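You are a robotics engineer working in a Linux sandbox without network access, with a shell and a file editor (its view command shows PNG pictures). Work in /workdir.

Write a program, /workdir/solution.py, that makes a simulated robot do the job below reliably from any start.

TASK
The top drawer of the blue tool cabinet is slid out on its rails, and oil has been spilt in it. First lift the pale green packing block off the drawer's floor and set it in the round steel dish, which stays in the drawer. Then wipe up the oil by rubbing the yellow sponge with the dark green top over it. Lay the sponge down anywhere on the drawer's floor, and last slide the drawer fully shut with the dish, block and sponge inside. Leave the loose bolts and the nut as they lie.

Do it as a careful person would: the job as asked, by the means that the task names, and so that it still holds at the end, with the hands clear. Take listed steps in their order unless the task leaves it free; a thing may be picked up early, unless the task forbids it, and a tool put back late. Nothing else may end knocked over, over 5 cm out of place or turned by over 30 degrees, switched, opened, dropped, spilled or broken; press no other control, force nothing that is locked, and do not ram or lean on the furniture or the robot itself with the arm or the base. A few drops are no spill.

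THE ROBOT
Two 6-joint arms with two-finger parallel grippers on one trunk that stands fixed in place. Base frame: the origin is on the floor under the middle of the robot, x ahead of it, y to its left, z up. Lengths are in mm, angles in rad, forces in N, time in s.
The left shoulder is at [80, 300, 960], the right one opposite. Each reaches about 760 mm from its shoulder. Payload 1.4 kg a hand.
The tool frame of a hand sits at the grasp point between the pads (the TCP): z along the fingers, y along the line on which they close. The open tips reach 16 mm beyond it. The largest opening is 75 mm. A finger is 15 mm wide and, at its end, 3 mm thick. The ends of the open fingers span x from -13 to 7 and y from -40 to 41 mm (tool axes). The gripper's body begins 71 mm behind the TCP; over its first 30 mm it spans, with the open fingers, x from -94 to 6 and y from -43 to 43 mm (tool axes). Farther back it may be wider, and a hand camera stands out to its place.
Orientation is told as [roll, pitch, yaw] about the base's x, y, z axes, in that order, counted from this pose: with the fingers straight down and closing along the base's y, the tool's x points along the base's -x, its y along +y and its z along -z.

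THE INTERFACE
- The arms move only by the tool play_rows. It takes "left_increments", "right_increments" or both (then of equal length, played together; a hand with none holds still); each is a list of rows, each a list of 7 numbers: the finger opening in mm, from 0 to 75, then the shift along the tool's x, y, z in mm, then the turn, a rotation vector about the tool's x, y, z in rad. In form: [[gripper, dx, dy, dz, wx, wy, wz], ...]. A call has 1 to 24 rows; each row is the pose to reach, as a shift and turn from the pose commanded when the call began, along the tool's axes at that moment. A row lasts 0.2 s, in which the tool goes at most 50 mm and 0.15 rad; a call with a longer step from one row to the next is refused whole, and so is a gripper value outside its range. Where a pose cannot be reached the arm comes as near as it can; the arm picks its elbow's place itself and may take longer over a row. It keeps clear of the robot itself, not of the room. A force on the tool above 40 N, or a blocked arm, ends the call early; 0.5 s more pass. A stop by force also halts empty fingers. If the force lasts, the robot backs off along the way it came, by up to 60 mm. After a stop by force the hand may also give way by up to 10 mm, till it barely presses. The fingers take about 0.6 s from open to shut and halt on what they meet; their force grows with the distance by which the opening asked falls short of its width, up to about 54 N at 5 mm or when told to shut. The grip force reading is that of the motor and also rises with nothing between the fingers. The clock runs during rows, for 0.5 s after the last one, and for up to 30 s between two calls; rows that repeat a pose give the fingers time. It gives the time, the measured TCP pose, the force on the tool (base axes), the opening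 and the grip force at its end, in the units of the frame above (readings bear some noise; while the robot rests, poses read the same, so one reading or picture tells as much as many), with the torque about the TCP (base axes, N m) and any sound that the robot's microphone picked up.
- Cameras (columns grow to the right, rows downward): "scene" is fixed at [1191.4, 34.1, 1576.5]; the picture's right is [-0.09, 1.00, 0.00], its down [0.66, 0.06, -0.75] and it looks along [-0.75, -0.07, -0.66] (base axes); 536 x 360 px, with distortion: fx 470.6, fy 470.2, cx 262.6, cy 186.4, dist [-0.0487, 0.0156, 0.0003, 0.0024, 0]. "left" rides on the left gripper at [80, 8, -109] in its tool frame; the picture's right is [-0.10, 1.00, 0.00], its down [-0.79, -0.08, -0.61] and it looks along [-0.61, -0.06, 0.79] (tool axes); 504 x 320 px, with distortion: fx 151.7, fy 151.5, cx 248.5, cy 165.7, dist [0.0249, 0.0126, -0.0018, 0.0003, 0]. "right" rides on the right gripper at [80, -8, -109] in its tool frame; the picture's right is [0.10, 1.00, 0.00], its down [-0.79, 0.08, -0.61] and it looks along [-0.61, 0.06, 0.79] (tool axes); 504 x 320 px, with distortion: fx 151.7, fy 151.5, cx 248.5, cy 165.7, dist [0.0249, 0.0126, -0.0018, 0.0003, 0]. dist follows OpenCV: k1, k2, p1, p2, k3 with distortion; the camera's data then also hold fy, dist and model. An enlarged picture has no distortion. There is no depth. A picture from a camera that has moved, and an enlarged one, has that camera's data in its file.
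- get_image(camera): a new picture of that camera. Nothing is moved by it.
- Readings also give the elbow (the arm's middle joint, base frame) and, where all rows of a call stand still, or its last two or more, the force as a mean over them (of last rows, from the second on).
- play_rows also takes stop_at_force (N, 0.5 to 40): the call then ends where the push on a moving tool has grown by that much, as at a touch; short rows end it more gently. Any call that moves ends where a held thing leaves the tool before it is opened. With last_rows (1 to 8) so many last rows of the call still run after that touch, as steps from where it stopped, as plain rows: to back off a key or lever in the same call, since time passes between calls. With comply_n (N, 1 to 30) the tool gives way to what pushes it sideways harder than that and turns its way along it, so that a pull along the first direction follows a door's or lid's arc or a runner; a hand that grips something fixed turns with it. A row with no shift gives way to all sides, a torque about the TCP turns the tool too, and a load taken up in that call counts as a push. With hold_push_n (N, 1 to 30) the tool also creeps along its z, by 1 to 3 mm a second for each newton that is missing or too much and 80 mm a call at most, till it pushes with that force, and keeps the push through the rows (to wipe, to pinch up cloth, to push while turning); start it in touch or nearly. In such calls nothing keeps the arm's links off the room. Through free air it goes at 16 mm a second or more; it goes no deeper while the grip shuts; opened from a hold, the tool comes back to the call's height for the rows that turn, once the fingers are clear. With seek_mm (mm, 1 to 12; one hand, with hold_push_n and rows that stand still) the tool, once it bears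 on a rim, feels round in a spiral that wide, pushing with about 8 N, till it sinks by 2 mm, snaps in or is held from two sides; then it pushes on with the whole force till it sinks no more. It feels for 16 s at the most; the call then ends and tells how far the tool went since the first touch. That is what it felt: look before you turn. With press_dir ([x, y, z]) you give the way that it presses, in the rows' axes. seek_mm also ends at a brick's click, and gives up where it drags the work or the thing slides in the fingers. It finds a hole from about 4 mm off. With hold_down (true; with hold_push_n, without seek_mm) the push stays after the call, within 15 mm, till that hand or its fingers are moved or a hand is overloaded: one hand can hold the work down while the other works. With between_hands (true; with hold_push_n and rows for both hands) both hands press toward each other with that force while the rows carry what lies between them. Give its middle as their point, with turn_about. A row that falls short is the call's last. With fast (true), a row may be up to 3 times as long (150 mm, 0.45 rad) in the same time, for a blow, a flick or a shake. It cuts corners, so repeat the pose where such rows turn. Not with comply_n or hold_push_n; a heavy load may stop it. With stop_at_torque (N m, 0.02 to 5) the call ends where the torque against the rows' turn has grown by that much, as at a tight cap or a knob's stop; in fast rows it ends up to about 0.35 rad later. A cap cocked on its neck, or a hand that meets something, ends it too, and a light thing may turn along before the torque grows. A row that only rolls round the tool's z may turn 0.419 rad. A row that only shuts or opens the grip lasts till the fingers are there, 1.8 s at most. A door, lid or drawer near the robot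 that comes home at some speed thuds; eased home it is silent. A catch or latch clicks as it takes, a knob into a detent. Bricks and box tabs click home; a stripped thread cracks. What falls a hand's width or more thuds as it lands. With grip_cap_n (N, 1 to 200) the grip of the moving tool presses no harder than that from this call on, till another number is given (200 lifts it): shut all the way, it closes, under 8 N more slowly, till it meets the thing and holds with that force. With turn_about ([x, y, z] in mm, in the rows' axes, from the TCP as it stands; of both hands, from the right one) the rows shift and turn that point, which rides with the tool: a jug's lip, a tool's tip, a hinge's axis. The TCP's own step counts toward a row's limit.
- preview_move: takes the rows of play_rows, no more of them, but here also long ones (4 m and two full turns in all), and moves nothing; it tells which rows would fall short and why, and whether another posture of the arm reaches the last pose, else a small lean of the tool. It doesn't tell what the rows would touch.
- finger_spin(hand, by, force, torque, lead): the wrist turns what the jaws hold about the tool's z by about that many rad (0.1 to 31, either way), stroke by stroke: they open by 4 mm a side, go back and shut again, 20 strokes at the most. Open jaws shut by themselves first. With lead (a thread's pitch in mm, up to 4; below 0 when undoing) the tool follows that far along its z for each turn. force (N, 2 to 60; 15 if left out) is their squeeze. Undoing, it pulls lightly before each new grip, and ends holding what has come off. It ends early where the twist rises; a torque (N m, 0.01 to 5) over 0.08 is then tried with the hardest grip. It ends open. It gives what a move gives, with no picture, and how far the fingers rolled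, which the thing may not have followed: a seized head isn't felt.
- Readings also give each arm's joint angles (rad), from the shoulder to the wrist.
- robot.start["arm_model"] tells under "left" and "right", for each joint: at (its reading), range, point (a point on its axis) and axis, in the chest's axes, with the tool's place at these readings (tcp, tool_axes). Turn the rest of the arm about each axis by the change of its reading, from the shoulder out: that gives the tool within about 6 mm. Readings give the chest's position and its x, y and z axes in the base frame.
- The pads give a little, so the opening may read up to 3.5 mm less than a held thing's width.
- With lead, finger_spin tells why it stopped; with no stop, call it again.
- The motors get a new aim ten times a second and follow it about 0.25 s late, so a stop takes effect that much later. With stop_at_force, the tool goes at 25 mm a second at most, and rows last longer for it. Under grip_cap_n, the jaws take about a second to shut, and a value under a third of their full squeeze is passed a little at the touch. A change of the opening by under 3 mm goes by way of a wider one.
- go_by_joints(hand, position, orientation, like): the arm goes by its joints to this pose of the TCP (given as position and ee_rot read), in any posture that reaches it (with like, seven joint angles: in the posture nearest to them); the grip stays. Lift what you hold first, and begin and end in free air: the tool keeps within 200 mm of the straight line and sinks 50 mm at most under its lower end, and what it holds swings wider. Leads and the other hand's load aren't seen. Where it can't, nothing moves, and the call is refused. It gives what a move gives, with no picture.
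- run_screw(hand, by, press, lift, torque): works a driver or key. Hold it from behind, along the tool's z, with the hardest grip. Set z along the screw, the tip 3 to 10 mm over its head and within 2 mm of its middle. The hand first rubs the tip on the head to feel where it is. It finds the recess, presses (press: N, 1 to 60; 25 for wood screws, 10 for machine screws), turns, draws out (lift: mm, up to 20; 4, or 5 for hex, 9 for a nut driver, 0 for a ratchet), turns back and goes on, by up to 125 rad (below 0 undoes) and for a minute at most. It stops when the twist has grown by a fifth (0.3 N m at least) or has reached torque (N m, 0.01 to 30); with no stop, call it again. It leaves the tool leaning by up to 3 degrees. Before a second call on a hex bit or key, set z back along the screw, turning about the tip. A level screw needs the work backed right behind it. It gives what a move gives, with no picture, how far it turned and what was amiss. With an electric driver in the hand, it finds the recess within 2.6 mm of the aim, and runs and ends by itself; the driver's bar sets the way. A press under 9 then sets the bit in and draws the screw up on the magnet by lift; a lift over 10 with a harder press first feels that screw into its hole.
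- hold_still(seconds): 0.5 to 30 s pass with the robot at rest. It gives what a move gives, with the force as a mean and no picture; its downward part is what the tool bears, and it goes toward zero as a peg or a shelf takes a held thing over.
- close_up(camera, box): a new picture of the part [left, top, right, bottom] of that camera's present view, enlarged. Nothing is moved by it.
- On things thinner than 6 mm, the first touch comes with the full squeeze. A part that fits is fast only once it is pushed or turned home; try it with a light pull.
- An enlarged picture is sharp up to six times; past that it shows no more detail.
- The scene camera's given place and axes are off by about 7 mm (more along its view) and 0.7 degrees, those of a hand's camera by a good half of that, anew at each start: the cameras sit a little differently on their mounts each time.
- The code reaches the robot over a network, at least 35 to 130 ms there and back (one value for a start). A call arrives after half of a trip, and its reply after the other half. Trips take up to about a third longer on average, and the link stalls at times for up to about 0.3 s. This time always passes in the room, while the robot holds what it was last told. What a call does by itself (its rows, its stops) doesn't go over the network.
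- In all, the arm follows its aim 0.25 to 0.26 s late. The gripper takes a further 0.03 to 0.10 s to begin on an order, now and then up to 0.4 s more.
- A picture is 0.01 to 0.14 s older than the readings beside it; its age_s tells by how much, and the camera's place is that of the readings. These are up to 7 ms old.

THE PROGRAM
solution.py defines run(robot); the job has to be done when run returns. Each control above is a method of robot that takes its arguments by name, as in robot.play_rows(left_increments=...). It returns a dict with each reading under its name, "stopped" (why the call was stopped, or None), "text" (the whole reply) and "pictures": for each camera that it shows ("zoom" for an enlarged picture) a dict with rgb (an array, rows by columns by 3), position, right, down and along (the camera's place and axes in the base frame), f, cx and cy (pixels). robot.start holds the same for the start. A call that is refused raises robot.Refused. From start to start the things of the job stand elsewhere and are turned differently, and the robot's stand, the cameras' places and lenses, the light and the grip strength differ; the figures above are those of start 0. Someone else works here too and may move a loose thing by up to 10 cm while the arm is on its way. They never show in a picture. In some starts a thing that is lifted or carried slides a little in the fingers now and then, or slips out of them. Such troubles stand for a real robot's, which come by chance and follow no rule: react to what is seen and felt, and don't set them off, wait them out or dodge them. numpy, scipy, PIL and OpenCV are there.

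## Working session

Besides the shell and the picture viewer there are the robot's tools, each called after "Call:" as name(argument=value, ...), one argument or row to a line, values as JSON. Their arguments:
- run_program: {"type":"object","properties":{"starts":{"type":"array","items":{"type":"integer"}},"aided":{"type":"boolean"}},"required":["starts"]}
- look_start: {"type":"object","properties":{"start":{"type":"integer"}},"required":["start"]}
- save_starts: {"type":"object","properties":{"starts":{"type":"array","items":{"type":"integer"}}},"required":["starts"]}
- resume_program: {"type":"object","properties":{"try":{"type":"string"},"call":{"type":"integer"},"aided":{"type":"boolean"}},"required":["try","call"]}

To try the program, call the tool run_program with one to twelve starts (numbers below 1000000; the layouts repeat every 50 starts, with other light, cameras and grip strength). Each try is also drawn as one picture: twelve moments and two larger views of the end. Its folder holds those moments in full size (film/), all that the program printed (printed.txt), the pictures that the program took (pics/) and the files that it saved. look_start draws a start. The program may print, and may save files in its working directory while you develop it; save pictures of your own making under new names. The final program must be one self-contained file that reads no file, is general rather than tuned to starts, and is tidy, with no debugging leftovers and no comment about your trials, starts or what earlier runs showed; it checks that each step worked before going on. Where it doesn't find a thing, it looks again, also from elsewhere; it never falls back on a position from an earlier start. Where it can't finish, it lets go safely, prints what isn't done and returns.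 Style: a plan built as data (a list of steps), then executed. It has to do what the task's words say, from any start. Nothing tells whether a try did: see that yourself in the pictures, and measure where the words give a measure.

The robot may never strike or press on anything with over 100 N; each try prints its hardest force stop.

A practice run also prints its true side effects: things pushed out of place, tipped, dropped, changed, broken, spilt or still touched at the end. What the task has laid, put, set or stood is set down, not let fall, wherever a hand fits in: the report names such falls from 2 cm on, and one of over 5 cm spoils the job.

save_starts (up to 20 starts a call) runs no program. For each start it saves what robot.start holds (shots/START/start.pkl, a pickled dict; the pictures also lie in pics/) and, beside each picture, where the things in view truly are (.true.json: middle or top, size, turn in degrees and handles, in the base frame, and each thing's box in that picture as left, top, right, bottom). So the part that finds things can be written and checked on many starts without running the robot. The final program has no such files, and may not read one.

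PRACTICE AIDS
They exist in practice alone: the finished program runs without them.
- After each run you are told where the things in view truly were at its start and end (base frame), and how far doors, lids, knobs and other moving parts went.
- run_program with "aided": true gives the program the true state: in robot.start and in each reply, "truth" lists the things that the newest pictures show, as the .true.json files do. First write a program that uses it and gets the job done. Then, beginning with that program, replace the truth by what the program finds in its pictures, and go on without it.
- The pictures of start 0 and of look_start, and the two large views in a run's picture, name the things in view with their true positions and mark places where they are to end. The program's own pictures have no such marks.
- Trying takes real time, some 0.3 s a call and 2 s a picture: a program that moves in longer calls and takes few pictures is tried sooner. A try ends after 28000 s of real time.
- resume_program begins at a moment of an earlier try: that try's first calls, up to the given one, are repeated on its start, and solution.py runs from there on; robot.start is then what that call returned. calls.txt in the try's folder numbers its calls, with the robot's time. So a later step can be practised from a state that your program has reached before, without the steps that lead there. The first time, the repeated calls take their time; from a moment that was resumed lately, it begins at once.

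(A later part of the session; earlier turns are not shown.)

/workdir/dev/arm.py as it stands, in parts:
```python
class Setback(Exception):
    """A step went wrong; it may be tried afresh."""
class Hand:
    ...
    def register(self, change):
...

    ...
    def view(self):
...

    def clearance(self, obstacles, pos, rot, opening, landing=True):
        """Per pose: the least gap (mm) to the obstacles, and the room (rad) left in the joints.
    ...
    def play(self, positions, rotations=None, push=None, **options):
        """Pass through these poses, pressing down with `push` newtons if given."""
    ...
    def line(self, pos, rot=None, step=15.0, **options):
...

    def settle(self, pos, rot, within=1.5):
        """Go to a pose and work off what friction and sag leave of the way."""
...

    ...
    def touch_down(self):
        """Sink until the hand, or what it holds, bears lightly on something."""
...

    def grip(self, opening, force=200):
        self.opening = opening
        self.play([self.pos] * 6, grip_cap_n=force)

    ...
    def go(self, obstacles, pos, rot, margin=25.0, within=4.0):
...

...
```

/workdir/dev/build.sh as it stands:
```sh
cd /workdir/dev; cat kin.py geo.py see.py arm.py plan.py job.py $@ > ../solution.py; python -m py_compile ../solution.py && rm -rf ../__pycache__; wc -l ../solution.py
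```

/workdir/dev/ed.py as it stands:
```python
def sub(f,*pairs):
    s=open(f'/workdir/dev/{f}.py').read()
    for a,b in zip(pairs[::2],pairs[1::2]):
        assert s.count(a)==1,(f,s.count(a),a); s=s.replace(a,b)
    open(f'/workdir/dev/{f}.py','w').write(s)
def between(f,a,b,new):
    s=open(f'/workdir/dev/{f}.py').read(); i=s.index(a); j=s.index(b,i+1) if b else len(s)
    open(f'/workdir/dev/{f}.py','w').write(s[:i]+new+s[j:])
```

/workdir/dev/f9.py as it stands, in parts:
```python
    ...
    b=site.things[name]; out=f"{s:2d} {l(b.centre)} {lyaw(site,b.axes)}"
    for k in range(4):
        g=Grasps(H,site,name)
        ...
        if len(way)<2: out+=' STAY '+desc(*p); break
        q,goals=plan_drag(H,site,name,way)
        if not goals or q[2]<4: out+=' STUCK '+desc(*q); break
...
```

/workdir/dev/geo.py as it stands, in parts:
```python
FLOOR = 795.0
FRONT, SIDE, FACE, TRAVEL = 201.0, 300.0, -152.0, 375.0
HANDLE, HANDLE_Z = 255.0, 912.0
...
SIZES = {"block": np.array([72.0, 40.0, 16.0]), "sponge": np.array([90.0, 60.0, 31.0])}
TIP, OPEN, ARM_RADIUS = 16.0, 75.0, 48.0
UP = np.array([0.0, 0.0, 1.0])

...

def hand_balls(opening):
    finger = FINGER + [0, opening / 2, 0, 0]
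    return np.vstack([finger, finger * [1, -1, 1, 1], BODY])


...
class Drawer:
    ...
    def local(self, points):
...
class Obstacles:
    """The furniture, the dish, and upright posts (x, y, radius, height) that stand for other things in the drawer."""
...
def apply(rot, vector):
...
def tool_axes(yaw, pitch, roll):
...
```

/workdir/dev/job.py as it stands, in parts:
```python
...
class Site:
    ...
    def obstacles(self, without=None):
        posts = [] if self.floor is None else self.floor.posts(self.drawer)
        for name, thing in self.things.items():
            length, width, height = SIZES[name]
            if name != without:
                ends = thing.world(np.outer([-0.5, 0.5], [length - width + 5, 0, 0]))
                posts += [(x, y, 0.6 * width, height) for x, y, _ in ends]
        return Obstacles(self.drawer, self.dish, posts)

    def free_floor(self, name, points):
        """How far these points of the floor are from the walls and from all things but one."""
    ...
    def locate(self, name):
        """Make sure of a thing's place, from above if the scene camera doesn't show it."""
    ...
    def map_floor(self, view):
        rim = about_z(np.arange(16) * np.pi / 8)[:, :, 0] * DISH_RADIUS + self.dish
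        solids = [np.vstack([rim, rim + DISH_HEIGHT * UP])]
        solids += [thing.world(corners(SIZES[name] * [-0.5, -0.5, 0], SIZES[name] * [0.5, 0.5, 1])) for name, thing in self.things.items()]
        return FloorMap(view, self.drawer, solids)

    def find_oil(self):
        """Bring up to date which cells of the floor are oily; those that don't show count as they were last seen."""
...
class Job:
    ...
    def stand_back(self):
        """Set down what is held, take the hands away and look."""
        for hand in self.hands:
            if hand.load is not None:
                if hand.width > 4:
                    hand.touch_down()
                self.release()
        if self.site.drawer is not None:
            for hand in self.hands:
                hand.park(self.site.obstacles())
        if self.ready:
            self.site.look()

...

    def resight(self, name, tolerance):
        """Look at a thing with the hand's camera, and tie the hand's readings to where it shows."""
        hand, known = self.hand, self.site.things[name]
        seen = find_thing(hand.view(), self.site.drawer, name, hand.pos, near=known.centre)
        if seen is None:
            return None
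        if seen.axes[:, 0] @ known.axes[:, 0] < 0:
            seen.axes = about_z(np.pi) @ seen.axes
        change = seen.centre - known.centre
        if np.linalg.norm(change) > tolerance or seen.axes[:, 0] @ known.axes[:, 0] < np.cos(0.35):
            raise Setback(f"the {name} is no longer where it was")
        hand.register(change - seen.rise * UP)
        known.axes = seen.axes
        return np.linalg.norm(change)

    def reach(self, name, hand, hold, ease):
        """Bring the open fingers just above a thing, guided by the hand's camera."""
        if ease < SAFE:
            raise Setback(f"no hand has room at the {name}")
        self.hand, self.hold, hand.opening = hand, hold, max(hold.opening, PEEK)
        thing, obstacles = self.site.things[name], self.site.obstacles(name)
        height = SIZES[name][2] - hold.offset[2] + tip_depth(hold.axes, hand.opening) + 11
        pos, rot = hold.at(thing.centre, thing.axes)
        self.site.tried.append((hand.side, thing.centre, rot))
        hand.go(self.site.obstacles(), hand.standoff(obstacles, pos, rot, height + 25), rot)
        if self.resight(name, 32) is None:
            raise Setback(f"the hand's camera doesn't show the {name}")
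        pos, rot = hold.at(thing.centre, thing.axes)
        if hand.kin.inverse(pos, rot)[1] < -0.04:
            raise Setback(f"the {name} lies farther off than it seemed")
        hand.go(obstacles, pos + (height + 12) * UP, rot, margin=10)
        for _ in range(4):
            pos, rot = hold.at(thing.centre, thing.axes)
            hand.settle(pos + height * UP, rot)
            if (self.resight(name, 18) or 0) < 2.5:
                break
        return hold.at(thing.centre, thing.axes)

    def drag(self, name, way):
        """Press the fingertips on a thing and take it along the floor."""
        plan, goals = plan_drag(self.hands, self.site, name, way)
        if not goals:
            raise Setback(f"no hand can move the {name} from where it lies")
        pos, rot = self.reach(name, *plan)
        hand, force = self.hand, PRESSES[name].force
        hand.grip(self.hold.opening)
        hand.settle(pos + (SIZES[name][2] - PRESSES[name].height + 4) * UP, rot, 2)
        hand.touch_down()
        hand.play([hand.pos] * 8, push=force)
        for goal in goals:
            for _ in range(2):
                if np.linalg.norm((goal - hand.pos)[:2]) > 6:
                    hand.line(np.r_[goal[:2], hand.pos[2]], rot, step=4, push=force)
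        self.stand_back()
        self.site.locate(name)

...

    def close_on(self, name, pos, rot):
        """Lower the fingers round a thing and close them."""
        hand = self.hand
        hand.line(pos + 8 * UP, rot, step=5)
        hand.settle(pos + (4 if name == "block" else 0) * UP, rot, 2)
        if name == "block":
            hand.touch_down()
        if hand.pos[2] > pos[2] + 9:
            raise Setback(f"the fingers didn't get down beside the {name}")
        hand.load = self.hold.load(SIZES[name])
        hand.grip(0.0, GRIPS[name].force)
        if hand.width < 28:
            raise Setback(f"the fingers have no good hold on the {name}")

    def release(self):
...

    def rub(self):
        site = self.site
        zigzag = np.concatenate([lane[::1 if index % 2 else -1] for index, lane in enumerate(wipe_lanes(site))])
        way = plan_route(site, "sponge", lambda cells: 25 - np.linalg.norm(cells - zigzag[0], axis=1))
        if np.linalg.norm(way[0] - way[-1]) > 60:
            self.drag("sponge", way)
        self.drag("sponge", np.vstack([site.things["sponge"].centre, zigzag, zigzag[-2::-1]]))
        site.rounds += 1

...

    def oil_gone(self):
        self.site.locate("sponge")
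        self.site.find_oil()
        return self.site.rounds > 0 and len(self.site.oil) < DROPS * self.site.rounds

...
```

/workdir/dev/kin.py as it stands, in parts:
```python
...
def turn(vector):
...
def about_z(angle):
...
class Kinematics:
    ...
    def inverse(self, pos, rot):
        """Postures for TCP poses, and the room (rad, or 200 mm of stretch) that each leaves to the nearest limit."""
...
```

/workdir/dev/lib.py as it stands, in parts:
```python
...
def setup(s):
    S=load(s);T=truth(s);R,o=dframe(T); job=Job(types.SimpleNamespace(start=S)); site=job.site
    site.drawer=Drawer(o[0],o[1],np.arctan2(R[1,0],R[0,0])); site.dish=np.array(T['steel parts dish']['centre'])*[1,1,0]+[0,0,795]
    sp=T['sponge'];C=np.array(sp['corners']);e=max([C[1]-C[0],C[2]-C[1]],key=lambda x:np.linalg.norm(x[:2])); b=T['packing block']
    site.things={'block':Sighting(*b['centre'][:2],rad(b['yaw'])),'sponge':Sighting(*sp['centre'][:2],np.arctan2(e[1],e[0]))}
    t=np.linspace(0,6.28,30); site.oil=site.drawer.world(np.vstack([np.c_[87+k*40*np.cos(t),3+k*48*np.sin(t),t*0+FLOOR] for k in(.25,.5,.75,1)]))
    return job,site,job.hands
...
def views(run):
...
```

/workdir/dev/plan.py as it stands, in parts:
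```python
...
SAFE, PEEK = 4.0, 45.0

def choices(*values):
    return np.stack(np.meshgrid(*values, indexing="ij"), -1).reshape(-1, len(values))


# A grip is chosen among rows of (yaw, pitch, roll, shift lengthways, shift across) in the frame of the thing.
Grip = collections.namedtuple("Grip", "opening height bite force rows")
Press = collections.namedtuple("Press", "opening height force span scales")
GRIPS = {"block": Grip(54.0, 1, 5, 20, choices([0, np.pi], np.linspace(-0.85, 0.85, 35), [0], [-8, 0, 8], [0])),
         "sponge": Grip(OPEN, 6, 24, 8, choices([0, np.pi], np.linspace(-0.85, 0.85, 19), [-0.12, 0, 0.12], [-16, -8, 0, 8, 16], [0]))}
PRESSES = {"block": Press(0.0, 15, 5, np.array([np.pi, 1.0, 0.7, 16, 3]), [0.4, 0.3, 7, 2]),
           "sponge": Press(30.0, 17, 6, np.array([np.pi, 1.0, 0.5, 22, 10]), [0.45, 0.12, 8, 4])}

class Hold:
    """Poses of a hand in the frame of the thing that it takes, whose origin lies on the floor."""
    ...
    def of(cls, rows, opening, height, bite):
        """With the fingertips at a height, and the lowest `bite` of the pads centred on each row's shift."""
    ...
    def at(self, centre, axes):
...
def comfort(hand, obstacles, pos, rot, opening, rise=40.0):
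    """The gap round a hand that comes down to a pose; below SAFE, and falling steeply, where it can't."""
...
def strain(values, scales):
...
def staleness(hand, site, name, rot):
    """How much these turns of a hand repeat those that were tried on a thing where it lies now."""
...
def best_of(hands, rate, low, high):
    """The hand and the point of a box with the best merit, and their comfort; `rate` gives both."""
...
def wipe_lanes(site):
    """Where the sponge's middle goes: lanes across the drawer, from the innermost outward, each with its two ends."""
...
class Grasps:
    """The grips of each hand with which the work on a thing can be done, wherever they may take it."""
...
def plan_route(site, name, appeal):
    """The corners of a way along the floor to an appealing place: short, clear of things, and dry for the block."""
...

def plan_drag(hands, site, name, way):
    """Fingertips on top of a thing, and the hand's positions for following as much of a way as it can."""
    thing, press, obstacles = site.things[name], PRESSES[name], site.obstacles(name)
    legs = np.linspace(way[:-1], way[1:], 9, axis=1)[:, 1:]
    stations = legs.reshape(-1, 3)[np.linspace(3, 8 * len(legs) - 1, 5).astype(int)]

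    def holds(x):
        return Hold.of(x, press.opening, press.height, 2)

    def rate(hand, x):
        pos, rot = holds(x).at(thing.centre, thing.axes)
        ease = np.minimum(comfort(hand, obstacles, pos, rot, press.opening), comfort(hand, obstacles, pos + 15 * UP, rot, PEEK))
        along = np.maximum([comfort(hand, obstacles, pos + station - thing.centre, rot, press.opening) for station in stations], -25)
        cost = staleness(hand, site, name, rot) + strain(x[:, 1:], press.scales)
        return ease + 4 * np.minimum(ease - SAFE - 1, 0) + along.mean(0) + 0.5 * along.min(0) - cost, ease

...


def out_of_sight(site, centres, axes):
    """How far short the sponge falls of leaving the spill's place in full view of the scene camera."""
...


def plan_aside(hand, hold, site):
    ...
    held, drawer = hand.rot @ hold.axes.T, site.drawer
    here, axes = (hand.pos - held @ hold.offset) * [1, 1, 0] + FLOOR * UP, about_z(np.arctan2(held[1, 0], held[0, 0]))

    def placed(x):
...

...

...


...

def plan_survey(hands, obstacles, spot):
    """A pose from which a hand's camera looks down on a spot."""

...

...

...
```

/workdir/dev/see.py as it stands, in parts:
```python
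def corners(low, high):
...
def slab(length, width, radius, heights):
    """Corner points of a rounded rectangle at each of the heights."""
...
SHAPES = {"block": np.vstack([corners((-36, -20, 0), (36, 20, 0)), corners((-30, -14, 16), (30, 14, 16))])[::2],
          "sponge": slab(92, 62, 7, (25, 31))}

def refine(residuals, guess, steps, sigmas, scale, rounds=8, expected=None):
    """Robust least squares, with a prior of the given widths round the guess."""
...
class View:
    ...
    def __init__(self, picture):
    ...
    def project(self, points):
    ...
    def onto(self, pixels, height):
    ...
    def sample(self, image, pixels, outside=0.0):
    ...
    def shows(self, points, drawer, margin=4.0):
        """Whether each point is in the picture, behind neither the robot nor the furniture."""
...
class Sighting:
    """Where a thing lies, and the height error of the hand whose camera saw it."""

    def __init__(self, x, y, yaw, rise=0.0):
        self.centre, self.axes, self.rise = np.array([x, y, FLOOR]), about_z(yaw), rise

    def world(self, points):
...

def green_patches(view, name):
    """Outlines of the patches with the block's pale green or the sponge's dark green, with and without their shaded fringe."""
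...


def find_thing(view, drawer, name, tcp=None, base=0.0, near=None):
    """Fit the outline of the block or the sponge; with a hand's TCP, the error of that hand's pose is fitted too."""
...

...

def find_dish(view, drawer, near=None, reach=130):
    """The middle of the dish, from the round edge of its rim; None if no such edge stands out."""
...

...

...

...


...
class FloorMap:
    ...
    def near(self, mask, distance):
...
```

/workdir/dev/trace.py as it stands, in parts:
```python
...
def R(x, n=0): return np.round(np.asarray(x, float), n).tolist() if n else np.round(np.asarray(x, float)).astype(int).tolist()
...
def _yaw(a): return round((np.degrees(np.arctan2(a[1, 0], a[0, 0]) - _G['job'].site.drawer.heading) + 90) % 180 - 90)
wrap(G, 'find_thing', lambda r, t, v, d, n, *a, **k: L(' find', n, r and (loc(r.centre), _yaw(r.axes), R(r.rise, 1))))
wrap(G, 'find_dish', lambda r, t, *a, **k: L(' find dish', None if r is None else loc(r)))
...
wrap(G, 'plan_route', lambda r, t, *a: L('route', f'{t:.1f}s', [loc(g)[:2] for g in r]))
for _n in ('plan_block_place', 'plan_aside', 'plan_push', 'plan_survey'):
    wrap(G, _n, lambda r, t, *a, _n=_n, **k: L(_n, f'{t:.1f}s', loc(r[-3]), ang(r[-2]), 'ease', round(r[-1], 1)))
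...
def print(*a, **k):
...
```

View /workdir/dev/v.png

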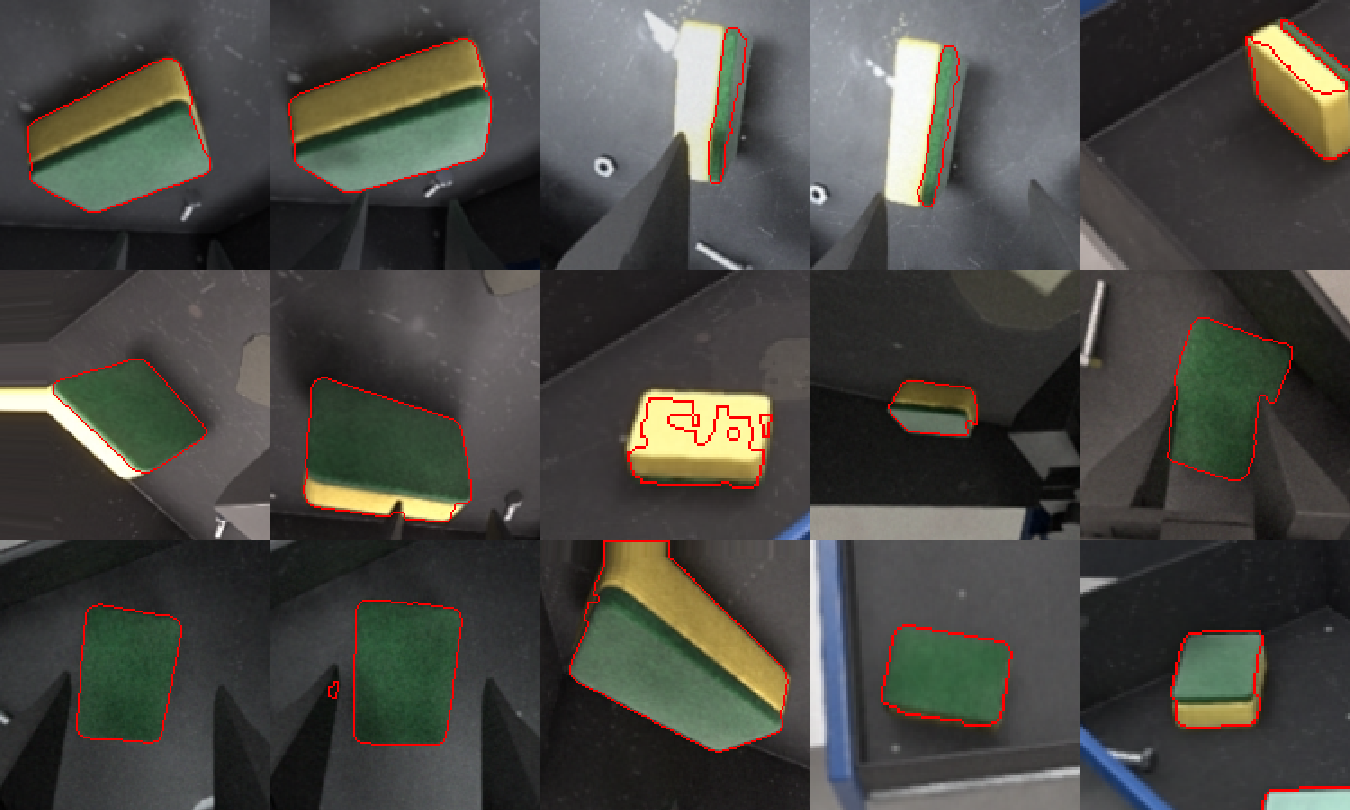

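```bash
cd /workdir/dev; export OMP_NUM_THREADS=1; python - <<'E'
from ed import *
sub('see','''          "sponge": slab(92, 62, 7, (25, 31))}''','''          "top": slab(92, 62, 7, (25, 31)), "sponge": slab(92, 62, 7, (2, 31)), "standing": slab(92, 32, 5, (2, 61))}''',
'''    def __init__(self, x, y, yaw, rise=0.0):
        self.centre, self.axes, self.rise = np.array([x, y, FLOOR]), about_z(yaw), rise
''','''    def __init__(self, size, x, y, yaw, rise=0.0):
        self.size, self.centre, self.axes, self.rise = size, np.array([x, y, FLOOR]), about_z(yaw), rise
''')
between('see','def green_patches','def find_thing','''def patches(mask):
    _, labels, stats, _ = cv2.connectedComponentsWithStats(cv2.morphologyEx(mask.astype(np.uint8), cv2.MORPH_OPEN, np.ones((3, 3))))
    return [labels == index for index in 1 + np.argsort(-stats[1:, 4])[:8] if stats[index, 4] > 40]


def convex(patch):
    return cv2.fillConvexPoly(np.zeros(patch.shape), cv2.convexHull(cv2.findNonZero(patch.astype(np.uint8))), 1) > 0


def candidates(view, name):
    """Patches of the picture with a thing's colours, each with a shape that it may show and the trust in that."""
    tint = view.blue + 0.61 * view.green
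    smooth = cv2.GaussianBlur(np.where(view.green > 0.07, tint, 0), (0, 0), 1.5)
    least = 0.085 if name == "block" else np.clip(9 / (view.light + 8), 0.1, 0.15)
    green = (view.blue < -0.15 * view.green) & (view.light > 14) & (view.green > least)
    for patch in [*patches(green & (smooth > -0.008 if name == "block" else smooth < 0.008)), *map(convex, patches(green))]:
        depth, hue = np.median(view.green[patch & green]), np.median(tint[patch & green])
        if depth < 0.28 and hue > -0.005 if name == "block" else hue < -0.02:
            yield patch, "block" if name == "block" else "top", 1.0
    if name == "sponge":
        yellow = (view.blue < -0.3) & (view.green > -0.45) & (view.light > 14)
        body = cv2.morphologyEx((yellow | green | (view.light > 190)).astype(np.uint8), cv2.MORPH_CLOSE, np.ones((3, 3)))
        for patch in patches(body):
            if (yellow | green & (tint < -0.02))[patch].mean() > 0.15:
                yield from ((patch, shape, 0.92) for shape in ("sponge", "standing"))


''')
between('see','def find_thing','def find_dish','''def fit_shape(view, drawer, patch, shape, base, tcp, dazzled):
    """How well a shape's outline can be laid on a patch, and its pose; with a hand's TCP, that hand's error is fitted too."""
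    pivot, level = view.position if tcp is None else tcp, FLOOR + base + shape[:, 2].mean()
    edge = max(cv2.findContours(patch.astype(np.uint8), cv2.RETR_EXTERNAL, cv2.CHAIN_APPROX_NONE)[0], key=len)[:, 0]
    filling = np.maximum(cv2.fillPoly(np.zeros(patch.shape, np.float32), [edge], 1), np.float32(0.8) * dazzled)
    middle, edge = view.onto(np.argwhere(patch).mean(0)[::-1], level), edge[::len(edge) // 150 + 1].astype(float)
    edge = edge[view.shows(view.onto(edge, level), drawer) & (view.sample(dazzled, edge) == 0)]
    if len(edge) < 15:
        return 0.0, None
    size = view.depth(middle) / view.f

    def placed(points, x):
        return (points @ about_z(x[2]).T + [x[0], x[1], FLOOR + base - x[5]] - pivot) @ turn([x[3], x[4], 0]) + pivot

    def outside(x):
        hull = cv2.convexHull(view.project(placed(shape, x)).astype(np.float32))[:, 0].astype(float)
        normal = (np.roll(hull, -1, 0) - hull)[:, ::-1] * [1, -1]
        normal /= np.linalg.norm(normal, axis=1, keepdims=True)
        return (edge @ normal.T - (hull * normal).sum(1)).max(1) * size

    def match(x):
        top = placed(choices(np.linspace(-0.85, 0.85, 9), np.linspace(-0.7, 0.7, 5), [1.0]) * shape.max(0), x)
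        shown = view.shows(top, drawer, 0)
        filled = view.sample(filling, view.project(top))[shown].mean() if shown.mean() > 0.3 else 0.0
        return filled * np.mean(1 / (1 + (outside(x) / (3 * scale)) ** 2))

    steps, scale = [0.3, 0.3, 0.005, 0.003, 0.003, 0.3], max(1.0, 0.8 * size)
    sigmas = [300, 300, 3] + ([1e-6] * 3 if tcp is None else [0.035, 0.035, 5])
    starts = [np.r_[refine(lambda x: outside(np.r_[x, 0, 0, 0]), [*middle[:2], yaw], steps[:3], sigmas[:3], 6.0, 5), 0, 0, 0]
              for yaw in np.arange(4) * np.pi / 4]
    starts.sort(key=lambda x: np.abs(outside(x)).mean())
    x = max((refine(outside, guess, steps, sigmas, scale, 10) for guess in starts[:2]), key=match)
    return match(x), x[[0, 1, 2, 5]]


def find_thing(view, drawer, name, tcp=None, base=0.0, near=None):
    """The block or the sponge, whichever way up that lies; None if no patch fits."""
    best, glare = (0.55, None), cv2.dilate(view.glare, np.ones((3, 3)))
    for patch, shape, trust in candidates(view, name):
        middle = view.onto(np.argwhere(patch).mean(0)[::-1], FLOOR + base + SHAPES[shape][:, 2].mean())
        u, v, _ = drawer.local(middle)
        if FACE - 30 < u < FRONT + 30 and abs(v) < SIDE + 30 and (near is None or np.linalg.norm(middle - near) < 140):
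            match, pose = fit_shape(view, drawer, patch, SHAPES[shape], base, tcp, glare * (shape in ("block", "top")))
            if trust * match > best[0]:
                best = (trust * match, Sighting(SIZES[name][[0, 2, 1]] if shape == "standing" else SIZES[name], *pose))
    return best[1]


''')
sub('plan','''def choices(*values):
    return np.stack(np.meshgrid(*values, indexing="ij"), -1).reshape(-1, len(values))


''','')
sub('geo','''def hand_balls(opening):''','''def choices(*values):
    return np.stack(np.meshgrid(*values, indexing="ij"), -1).reshape(-1, len(values))


def hand_balls(opening):''')
sub('lib',"Sighting(*b['centre'][:2]","Sighting(SIZES['block'],*b['centre'][:2]","Sighting(*sp['centre'][:2]","Sighting(SIZES['sponge'],*sp['centre'][:2]")
E
cat > g7.py <<'E'
from lib import *
_f=fit_shape; rec=[]
def fit_shape(view,drawer,patch,shape,*a):
    r=_f(view,drawer,patch,shape,*a); rec.append(([k for k,s in SHAPES.items() if s is shape][0][:2],r[0],r[1])); return r
for a in sys.argv[1:]:
    run,idx=a.split(':'); V=views(run); out=[]
    for i in eval(idx):
        e=V[i]; rec.clear(); t=time.time(); s=find_thing(e['view'],e['d'],'sponge',e.get('pos'))
        b={k:max([r for r in rec if r[0]==k],key=lambda r:r[1]) for k in {r[0] for r in rec}}
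        dd=np.linalg.norm(b['to'][2][:2]-b['sp'][2][:2]) if 'to' in b and 'sp' in b and b['to'][2] is not None and b['sp'][2] is not None else -1
        out.append(f"{i}{e['tag'][0]}:"+'/'.join(f"{100*b[k][1]:.0f}" if k in b else '-' for k in('to','sp','st'))+f"d{dd:.0f}"+('' if s is None else '^' if s.size[2]>40 else '_'))
    print(run,*out,flush=True)
E
(python g7.py 027_start0:'range(18,42)' 027_start39:'range(13,28)' > a.txt &); python g7.py 021_start8:'range(14,24)' 021_start17:'range(12,24)' 022_start26:'range(17,30)' 027_start12:'range(11,20)' 021_start24:'range(13,25)'; sleep 5; cat a.txt
```

```text
021_start8 14s:-/-/-d-1_ 15s:-/-/-d-1_ 16r:-/-/-d-1_ 17r:-/-/-d-1_ 18r:-/-/-d-1_ 19s:-/-/-d-1_ 20l:-/-/-d-1_ 21l:-/-/-d-1_ 22s:-/-/-d-1_ 23s:-/-/-d-1_
021_start17 12s:-/-/-d-1_ 13s:-/-/-d-1_ 14r:-/-/-d-1_ 15r:-/-/-d-1_ 16r:-/-/-d-1_ 17r:-/-/-d-1_ 18r:-/-/-d-1_ 19s:-/-/-d-1_ 20l:-/-/-d-1_ 21l:-/-/-d-1_ 22l:-/-/-d-1_ 23s:-/-/-d-1_
022_start26 17l:-/-/-d-1 18s:-/-/-d-1_ 19r:-/-/-d-1_ 20r:-/-/-d-1_ 21s:-/-/-d-1_ 22r:-/-/-d-1_ 23s:-/-/-d-1_ 24r:-/-/-d-1_ 25s:-/-/-d-1_ 26r:-/-/-d-1_ 27s:-/-/-d-1_ 28r:-/-/-d-1_ 29s:-/-/-d-1_
027_start12 11l:-/-/-d-1_ 12l:-/-/-d-1_ 13l:-/-/-d-1 14s:-/-/-d-1_ 15s:-/-/-d-1_ 16r:-/-/-d-1_ 17r:-/-/-d-1_ 18r:-/-/-d-1_ 19s:-/-/-d-1_
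021_start24 13s:-/-/-d-1_ 14s:-/-/-d-1_ 15r:-/-/-d-1_ 16r:-/-/-d-1_ 17s:-/-/-d-1_ 18r:-/-/-d-1_ 19r:-/-/-d-1_ 20r:-/-/-d-1_ 21s:-/-/-d-1_ 22r:-/-/-d-1_ 23r:-/-/-d-1_ 24s:-/-/-d-1_
027_start0 18s:-/-/-d-1_ 19r:-/-/-d-1_ 20r:-/-/-d-1_ 21s:-/-/-d-1_ 22r:-/-/-d-1_ 23r:-/-/-d-1_ 24s:-/-/-d-1_ 25r:-/-/-d-1_ 26r:-/-/-d-1_ 27s:-/-/-d-1_ 28l:-/-/-d-1_ 29l:-/-/-d-1_ 30s:-/-/-d-1^ 31l:-/-/-d-1 32l:-/-/-d-1^ 33l:-/-/-d-1^ 34r:-/-/-d-1^ 35s:-/-/-d-1^ 36l:-/-/-d-1_ 37l:-/-/-d-1^ 38l:-/-/-d-1^ 39l:-/-/-d-1^ 40s:-/-/-d-1^ 41l:-/-/-d-1_
027_start39 13s:-/-/-d-1_ 14s:-/-/-d-1_ 15r:-/-/-d-1_ 16r:-/-/-d-1_ 17r:-/-/-d-1_ 18s:-/-/-d-1^ 19r:-/-/-d-1 20l:-/-/-d-1^ 21r:-/-/-d-1^ 22r:-/-/-d-1^ 23s:-/-/-d-1_ 24r:-/-/-d-1 25l:-/-/-d-1_ 26r:-/-/-d-1_ 27s:-/-/-d-1_
```

```bash
cd /workdir/dev; export OMP_NUM_THREADS=1; sed -i 's/^for a in sys.argv/import lib; lib.fit_shape=fit_shape\nfor a in sys.argv/' g7.py; (python g7.py 027_start0:'range(24,42)' 027_start39:'range(15,28)' > a.txt &); python g7.py 021_start8:'range(15,23)' 021_start17:'range(13,23)' 022_start26:'range(17,23)' 027_start12:'range(11,20)' 021_start24:'range(14,24)'; sleep 5; cat a.txt
```

```text
021_start8 15s:87/88/48d1_ 16r:99/96/66d2_ 17r:99/98/71d1_ 18r:99/99/67d1_ 19s:90/87/57d1_ 20l:99/98/30d2_ 21l:99/98/35d1_ 22s:95/93/56d1_
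021_start17 13s:97/97/55d0_ 14r:98/97/27d4_ 15r:97/98/0d7_ 16r:98/98/0d5_ 17r:97/94/0d6_ 18r:98/98/0d5_ 19s:96/94/64d3_ 20l:99/98/35d2_ 21l:99/98/35d3_ 22l:99/98/35d1_
022_start26 17l:-/-/-d-1 18s:99/90/66d8_ 19r:98/98/34d1_ 20r:98/98/30d0_ 21s:99/93/71d4_ 22r:98/98/34d0_
027_start12 11l:98/97/0d11_ 12l:98/97/0d19_ 13l:-/-/-d-1 14s:92/94/57d0_ 15s:92/94/54d0_ 16r:97/93/34d0_ 17r:98/97/34d1_ 18r:97/96/32d0_ 19s:91/91/56d1_
021_start24 14s:91/-/-d-1_ 15r:98/96/55d4_ 16r:99/97/24d5_ 17s:96/-/-d-1_ 18r:99/98/29d1_ 19r:99/34/29d26_ 20r:99/85/31d2_ 21s:97/-/-d-1_ 22r:99/98/28d2_ 23r:99/98/35d0_
027_start0 24s:92/85/72d2_ 25r:99/98/25d3_ 26r:99/98/0d1_ 27s:92/85/81d3_ 28l:99/98/31d0_ 29l:99/98/0d1_ 30s:53/85/87d4^ 31l:47/35/51d12 32l:78/78/94d4^ 33l:55/26/91d8^ 34r:50/56/90d17^ 35s:52/85/89d4^ 36l:55/32/49d10_ 37l:55/25/80d4^ 38l:56/30/75d3^ 39l:46/61/93d9^ 40s:52/84/87d4^ 41l:59/30/23d5_
027_start39 15r:99/98/70d2_ 16r:99/98/38d2_ 17r:99/98/62d3_ 18s:44/54/90d9^ 19r:0/0/0d12 20l:69/46/89d43^ 21r:82/62/92d27^ 22r:52/61/86d27^ 23s:-/91/84d-1_ 24r:-/0/0d-1 25l:3/96/33d327_ 26r:-/98/28d-1_ 27s:-/92/85d-1_
```

```bash
cd /workdir/dev; export OMP_NUM_THREADS=1; python - <<'E'
from ed import *
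sub('see','''    best, glare = (0.55, None), cv2''','''    best, glare = (0.55 if name == "block" else 0.66, None), cv2''',
'''        if FACE - 30 < u < FRONT + 30 and abs(v) < SIDE + 30 and (near is None or np.linalg.norm(middle - near) < 140):
''','''        placed = FACE - 30 < u < FRONT + 30 and abs(v) < SIDE + 30 and (near is None or np.linalg.norm(middle - near) < 140)
        if placed and trust > best[0]:
''')
sub('arm','''    def grip(self, opening, force=200):''','''    def slide(self, goals, rot, force):
        """Press down and follow the goals in short steps, unless the fingers stick fast or slip off what they press on."""
        self.play([self.pos] * 6, push=force)
        level, lead = self.pos[2], np.zeros(3)
        for goal in np.repeat(goals, 12, axis=0):
            way = (goal - self.pos) * LEVEL
            if np.linalg.norm(way) > 7 and self.pos[2] > level - 9 and np.linalg.norm(lead) < 50:
                aim = self.pos + way * min(1, 20 / np.linalg.norm(way))
                self.line(aim, rot, step=4.1, push=force)
                lead += (aim - self.pos) * LEVEL
        self.line(self.pos - 0.8 * lead, step=5)

    def withdraw(self, obstacles):
        """Take the weight off the fingers and draw them back lengthways, since a soft thing clings to rising fingers."""
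        level = self.pos[2]
        for _ in range(6):
            if self.pos[2] < level + 2:
                self.line(self.pos + 10 * UP, step=5.1)
        places = self.pos - 38 * self.rot[:, 2] * [[1, 1, 1], [0.5, 0.5, 1], [0, 0, 1]]
        gap, _ = self.clearance(obstacles, places, np.tile(self.rot, (3, 1, 1)), self.width)
        self.line(places[np.argmax(np.minimum(gap, 10) + [2, 1, 0])], step=5)

    def grip(self, opening, force=200):''')
sub('geo','UP = np.array([0.0, 0.0, 1.0])','UP, LEVEL = np.array([0.0, 0.0, 1.0]), np.array([1.0, 1.0, 0.0])')
sub('plan','''"Press", "opening height force span scales")''','''"Press", "opening depth force stroke trail span scales")''',
'''PRESSES = {"block": Press(0.0, 15, 5, np.array([np.pi, 1.0, 0.7, 16, 3]), [0.4, 0.3, 7, 2]),
           "sponge": Press(30.0, 17, 6, np.array([np.pi, 1.0, 0.5, 22, 10]), [0.45, 0.12, 8, 4])}''',
'''PRESSES = {"block": Press(0.0, 1, 5, 170, [8, 4], np.array([np.pi, 1.0, 0.7, 14, 3]), [0.35, 0.3, 6, 2]),
           "sponge": Press(30.0, 12, 4, 105, [15, 11], np.array([np.pi, 1.0, 0.5, 20, 9]), [0.45, 0.12, 6, 3])}''',
'* [1, 1, 0] + FLOOR * UP','* LEVEL + FLOOR * UP')
between('plan','def plan_drag','def out_of_sight','''def plan_drag(hands, site, name, way, stroke):
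    """Fingertips on the trailing part of a thing's top, and the hand's positions for as much of a way as one stroke covers."""
    thing, press, obstacles = site.things[name], PRESSES[name], site.obstacles(name)
    path = np.linspace(way[:-1], way[1:], 17, axis=1)[:, 1:].reshape(-1, 3)
    path = path[np.logical_and.accumulate(np.linalg.norm(path - way[0], axis=1) < stroke)]
    stations = path[np.linspace(0, len(path) - 1, 6).astype(int)[1:]]
    heading = (stations.mean(0) - way[0]) @ thing.axes[:, :2]
    trail = np.r_[0, 0, 0, -heading / np.linalg.norm(heading) * press.trail]

    def holds(x):
        return Hold.of(x + trail, press.opening, thing.size[2] - press.depth, 2)

    def rate(hand, x):
        pos, rot = holds(x).at(thing.centre, thing.axes)
        ease = np.minimum(comfort(hand, obstacles, pos, rot, press.opening), comfort(hand, obstacles, pos + 15 * UP, rot, PEEK))
        along = np.maximum([comfort(hand, obstacles, pos + station - thing.centre, rot, press.opening) for station in stations], -25)
        cost = staleness(hand, site, name, rot) + strain(x[:, 1:], press.scales)
        return ease + 4 * np.minimum(ease - SAFE - 1, 0) + along.mean(0) + 0.5 * along.min(0) - cost, ease

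    hand, x, ease = best_of(hands, rate, -press.span, press.span)
    places, rots = holds(x)[0].at(path, thing.axes)
    places = places[np.logical_and.accumulate(comfort(hand, obstacles, places, rots, press.opening) > SAFE - 4)]
    return (hand, holds(x)[0], ease), [*places[15:-1:16], *places[-1:]]


''')
sub('plan','def plan_survey','''def plan_pull(hands, site):
    """A pose of the shut fingertips just behind the top of the drawer's front, from which the arm can draw it out."""
    drawer = site.drawer

    def poses(x):
        rot, tips = tool_axes(*x[:, :3].T), np.outer(x[:, 3], [0, 1, 0]) + [FRONT - drawer.slid - 35, 0, HANDLE_Z - 8]
        return drawer.world(tips) - apply(rot, [0, 0, TIP]), rot

    def rate(hand, x):
        pos, rot = poses(x)
        room = hand.kin.inverse(pos + (drawer.slid + 50) * drawer.axes[:, 0], rot)[1]
        ease = comfort(hand, site.obstacles(), pos, rot, 0.0) + 600 * np.minimum(room - 0.05, 0)
        return ease - strain(x[:, 1:], [0.3, 0.3, 150]), ease

    hand, x, ease = best_of(hands, rate, [-np.pi, -0.8, -0.5, -240], [np.pi, 0.8, 0.5, 240])
    pos, rot = poses(x)
    return hand, pos[0], rot[0], ease


def plan_survey''')
sub('job','length, width, height = SIZES[name]','length, width, height = thing.size',
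'''        solids += [thing.world(corners(SIZES[name] * [-0.5, -0.5, 0], SIZES[name] * [0.5, 0.5, 1])) for name, thing in self.things.items()]''',
'''        solids += [thing.world(corners([-0.5, -0.5, 0], [0.5, 0.5, 1]) * thing.size) for thing in self.things.values()]''',
'''                self.release()
        if self.site.drawer is not None:
            for hand in self.hands:
''','''                self.release()
        if self.site.drawer is not None:
            for hand in self.hands:
                if hand.pos[2] < FLOOR + 60 and not hand.parked:
                    hand.withdraw(Obstacles(self.site.drawer, self.site.dish))
''',
'''        if np.linalg.norm(change) > tolerance or seen.axes[:, 0] @ known.axes[:, 0] < np.cos(0.35):
            raise Setback(f"the {name} is no longer where it was")
        hand.register(change - seen.rise * UP)''','''        if np.linalg.norm(change) > tolerance or seen.axes[:, 0] @ known.axes[:, 0] < np.cos(0.35) or seen.size[2] != known.size[2]:
            raise Setback(f"the {name} no longer lies as it did")
        hand.register(gain * (change - seen.rise * UP))''',
'def resight(self, name, tolerance):','def resight(self, name, tolerance, gain=1.0):',
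'height = SIZES[name][2] - hold.offset[2]','height = thing.size[2] - hold.offset[2]',
'''        for _ in range(4):
            pos, rot = hold.at(thing.centre, thing.axes)
            hand.settle(pos + height * UP, rot)
            if (self.resight(name, 18) or 0) < 2.5:''','''        for gain in (1.0, 0.7, 0.5):
            pos, rot = hold.at(thing.centre, thing.axes)
            hand.settle(pos + height * UP, rot)
            if (self.resight(name, 18, gain) or 0) < 2.5:''')
between('job','    def drag(self','    def close_on','''    def drag(self, name, way, stroke=None):
        """Press the fingertips on a thing and take it along the floor."""
        press = PRESSES[name]
        plan, goals = plan_drag(self.hands, self.site, name, way, stroke or press.stroke)
        if not goals:
            raise Setback(f"no hand can move the {name} from where it lies")
        pos, rot = self.reach(name, *plan)
        self.hand.grip(press.opening)
        self.hand.settle(pos + (press.depth + 4) * UP, rot, 2)
        self.hand.touch_down()
        if self.hand.pos[2] < pos[2] - 11:
            raise Setback(f"the fingers missed the {name}")
        self.hand.slide(goals, rot, press.force)
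        self.stand_back()
        self.site.locate(name)

    def reopen(self):
        """Draw the drawer out again after work in it has made it slide."""
        out = self.site.drawer.axes[:, 0]
        hand, pos, rot, ease = plan_pull(self.hands, self.site)
        if ease > SAFE:
            hand.opening = 0.0
            hand.go(self.site.obstacles(), pos + 50 * UP, rot)
            hand.settle(pos, rot, 4)
            hand.line(pos + (self.site.drawer.slid + 50) * out, rot, step=3)
            hand.line(hand.pos - 40 * out, rot, step=6)
            self.stand_back()

    def fetch(self, name):
        """How a hand can take a thing for its work, after moving it to a roomier place if need be; else None."""
        site = self.site
        for moves_left in range(6, -1, -1):
            if site.drawer.slid > 14:
                self.reopen()
                site.locate(name)
            site.find_oil()
            thing = site.things[name]
            if thing.size[2] > thing.size[1]:
                sides = thing.world(np.array([[0, -70, 0], [0, 70, 0]]))
                self.drag(name, np.array([thing.centre, sides[site.free_floor(name, sides).argmax()]]))
                continue
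            grasps = Grasps(self.hands, site, name)
            if not grasps.options:
                return None
            plan = grasps.best()
            way = plan_route(site, name, grasps.prospects) if plan[2] < SAFE + 1 and moves_left else []
            if len(way) < 2:
                return plan if plan[2] >= SAFE else None
            if name == "block":
                site.zone = site.zone | site.floor.near(site.floor.along(way, site.drawer), 35)
            self.drag(name, way)

''')
between('job','    def rub(self','    def oil_gone','''    def shift_sponge(self, appeal):
        for _ in range(4):
            way = plan_route(self.site, "sponge", appeal)
            if np.linalg.norm(way[0] - way[-1]) < 25:
                break
            self.drag("sponge", way)

    def rub(self):
        site = self.site
        zigzag = np.concatenate([lane[::1 if index % 2 else -1] for index, lane in enumerate(wipe_lanes(site))])
        self.shift_sponge(lambda cells: 25 - np.linalg.norm(cells - zigzag[0], axis=1))
        self.drag("sponge", np.vstack([site.things["sponge"].centre, zigzag, zigzag[-2::-1]]), np.inf)
        site.rounds += 1

    def shove_sponge_aside(self):
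        self.shift_sponge(lambda cells: 12 + out_of_sight(self.site, cells, self.site.things["sponge"].axes))

''')
sub('trace',"('plan_block_place', 'plan_aside', 'plan_push', 'plan_survey')","('plan_block_place', 'plan_aside', 'plan_push', 'plan_pull', 'plan_survey')",
"R(r.rise, 1))))","R(r.rise, 1), '^' * (r.size[2] > 40))))")
sub('f9',"q,goals=plan_drag(H,site,name,way)","q,goals=plan_drag(H,site,name,way,PRESSES[name].stroke)","for k in range(4):","for k in range(6):")
E
sh build.sh trace.py; (timeout 400 python t7.py > a.txt &); timeout 280 python f9.py block '[0,10,12,26,27,34]'; timeout 280 python f9.py sponge '[0,8,18,39,40]'; cat a.txt
```

```text
1507 ../solution.py
 0 148,-67 41 | l e15 t26 r-18 98,-87 48,-87 28,-77 dry 28/4 = l e15 t14 r0 19s
10 147,-80 3 | l e9 t14 r3 66,-80 dry 22/14 | l e15 t10 r9 16,-80 dry 14/13 = l e15 t26 r0 33s
12 145,-51 -32 | l e5 t34 r-1 145,-81 125,-91 55,-91 35,-81 dry -1/-1 = l e15 t20 r0 16s
26 157,-71 36 | r e15 t53 r30 117,-81 77,-101 27,-81 dry 35/12 = l e14 t43 r0 14s
27 148,-74 -29 | r e15 t53 r24 118,-94 98,-94 18,-54 -10,-16 dry 15/11 = l e12 t43 r0 18s
34 136,-54 -46 | r e15 t40 r14 136,-84 116,-94 46,-64 16,-44 -4,-4 -4,40 dry -6/-6 | r e15 t7 r-6 46,110 dry 17/14 = l e15 t40 r0 30s
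 0 58,141 55 | r e15 t41 r0 48,111 48,44 | r e15 t33 r1 48,-16 = r e12 t33 r-7 19s
 8 132,222 -16 | r e10 t51 r1 87,132 | r e15 t50 r6 57,102 27,52 = r e7 t44 r7 20s
18 127,256 62 | r e8 t51 r-1 117,176 107,156 | r e15 t43 r2 107,86 97,66 97,52 = l e15 t38 r7 22s
39 120,203 12 | r e15 t42 r-1 82,109 | r e15 t35 r2 38,22 = r e7 t32 r0 24s
40 129,230 0 | r e15 t51 r1 84,140 | r e15 t36 r1 52,42 | r e15 t35 r2 12,-38 = r e14 t33 r7 33s
[]
{'block': (array([ 0.4, -1.1, -0. ]), array([1.3, 1.9, 1.7])), 'sponge': (array([ 1.2, -0.2, -0.2]), array([1.5, 2.8, 1.7])), 'dish': (array([-0.1,  0.3]), array([3.6, 2.8]))}
```

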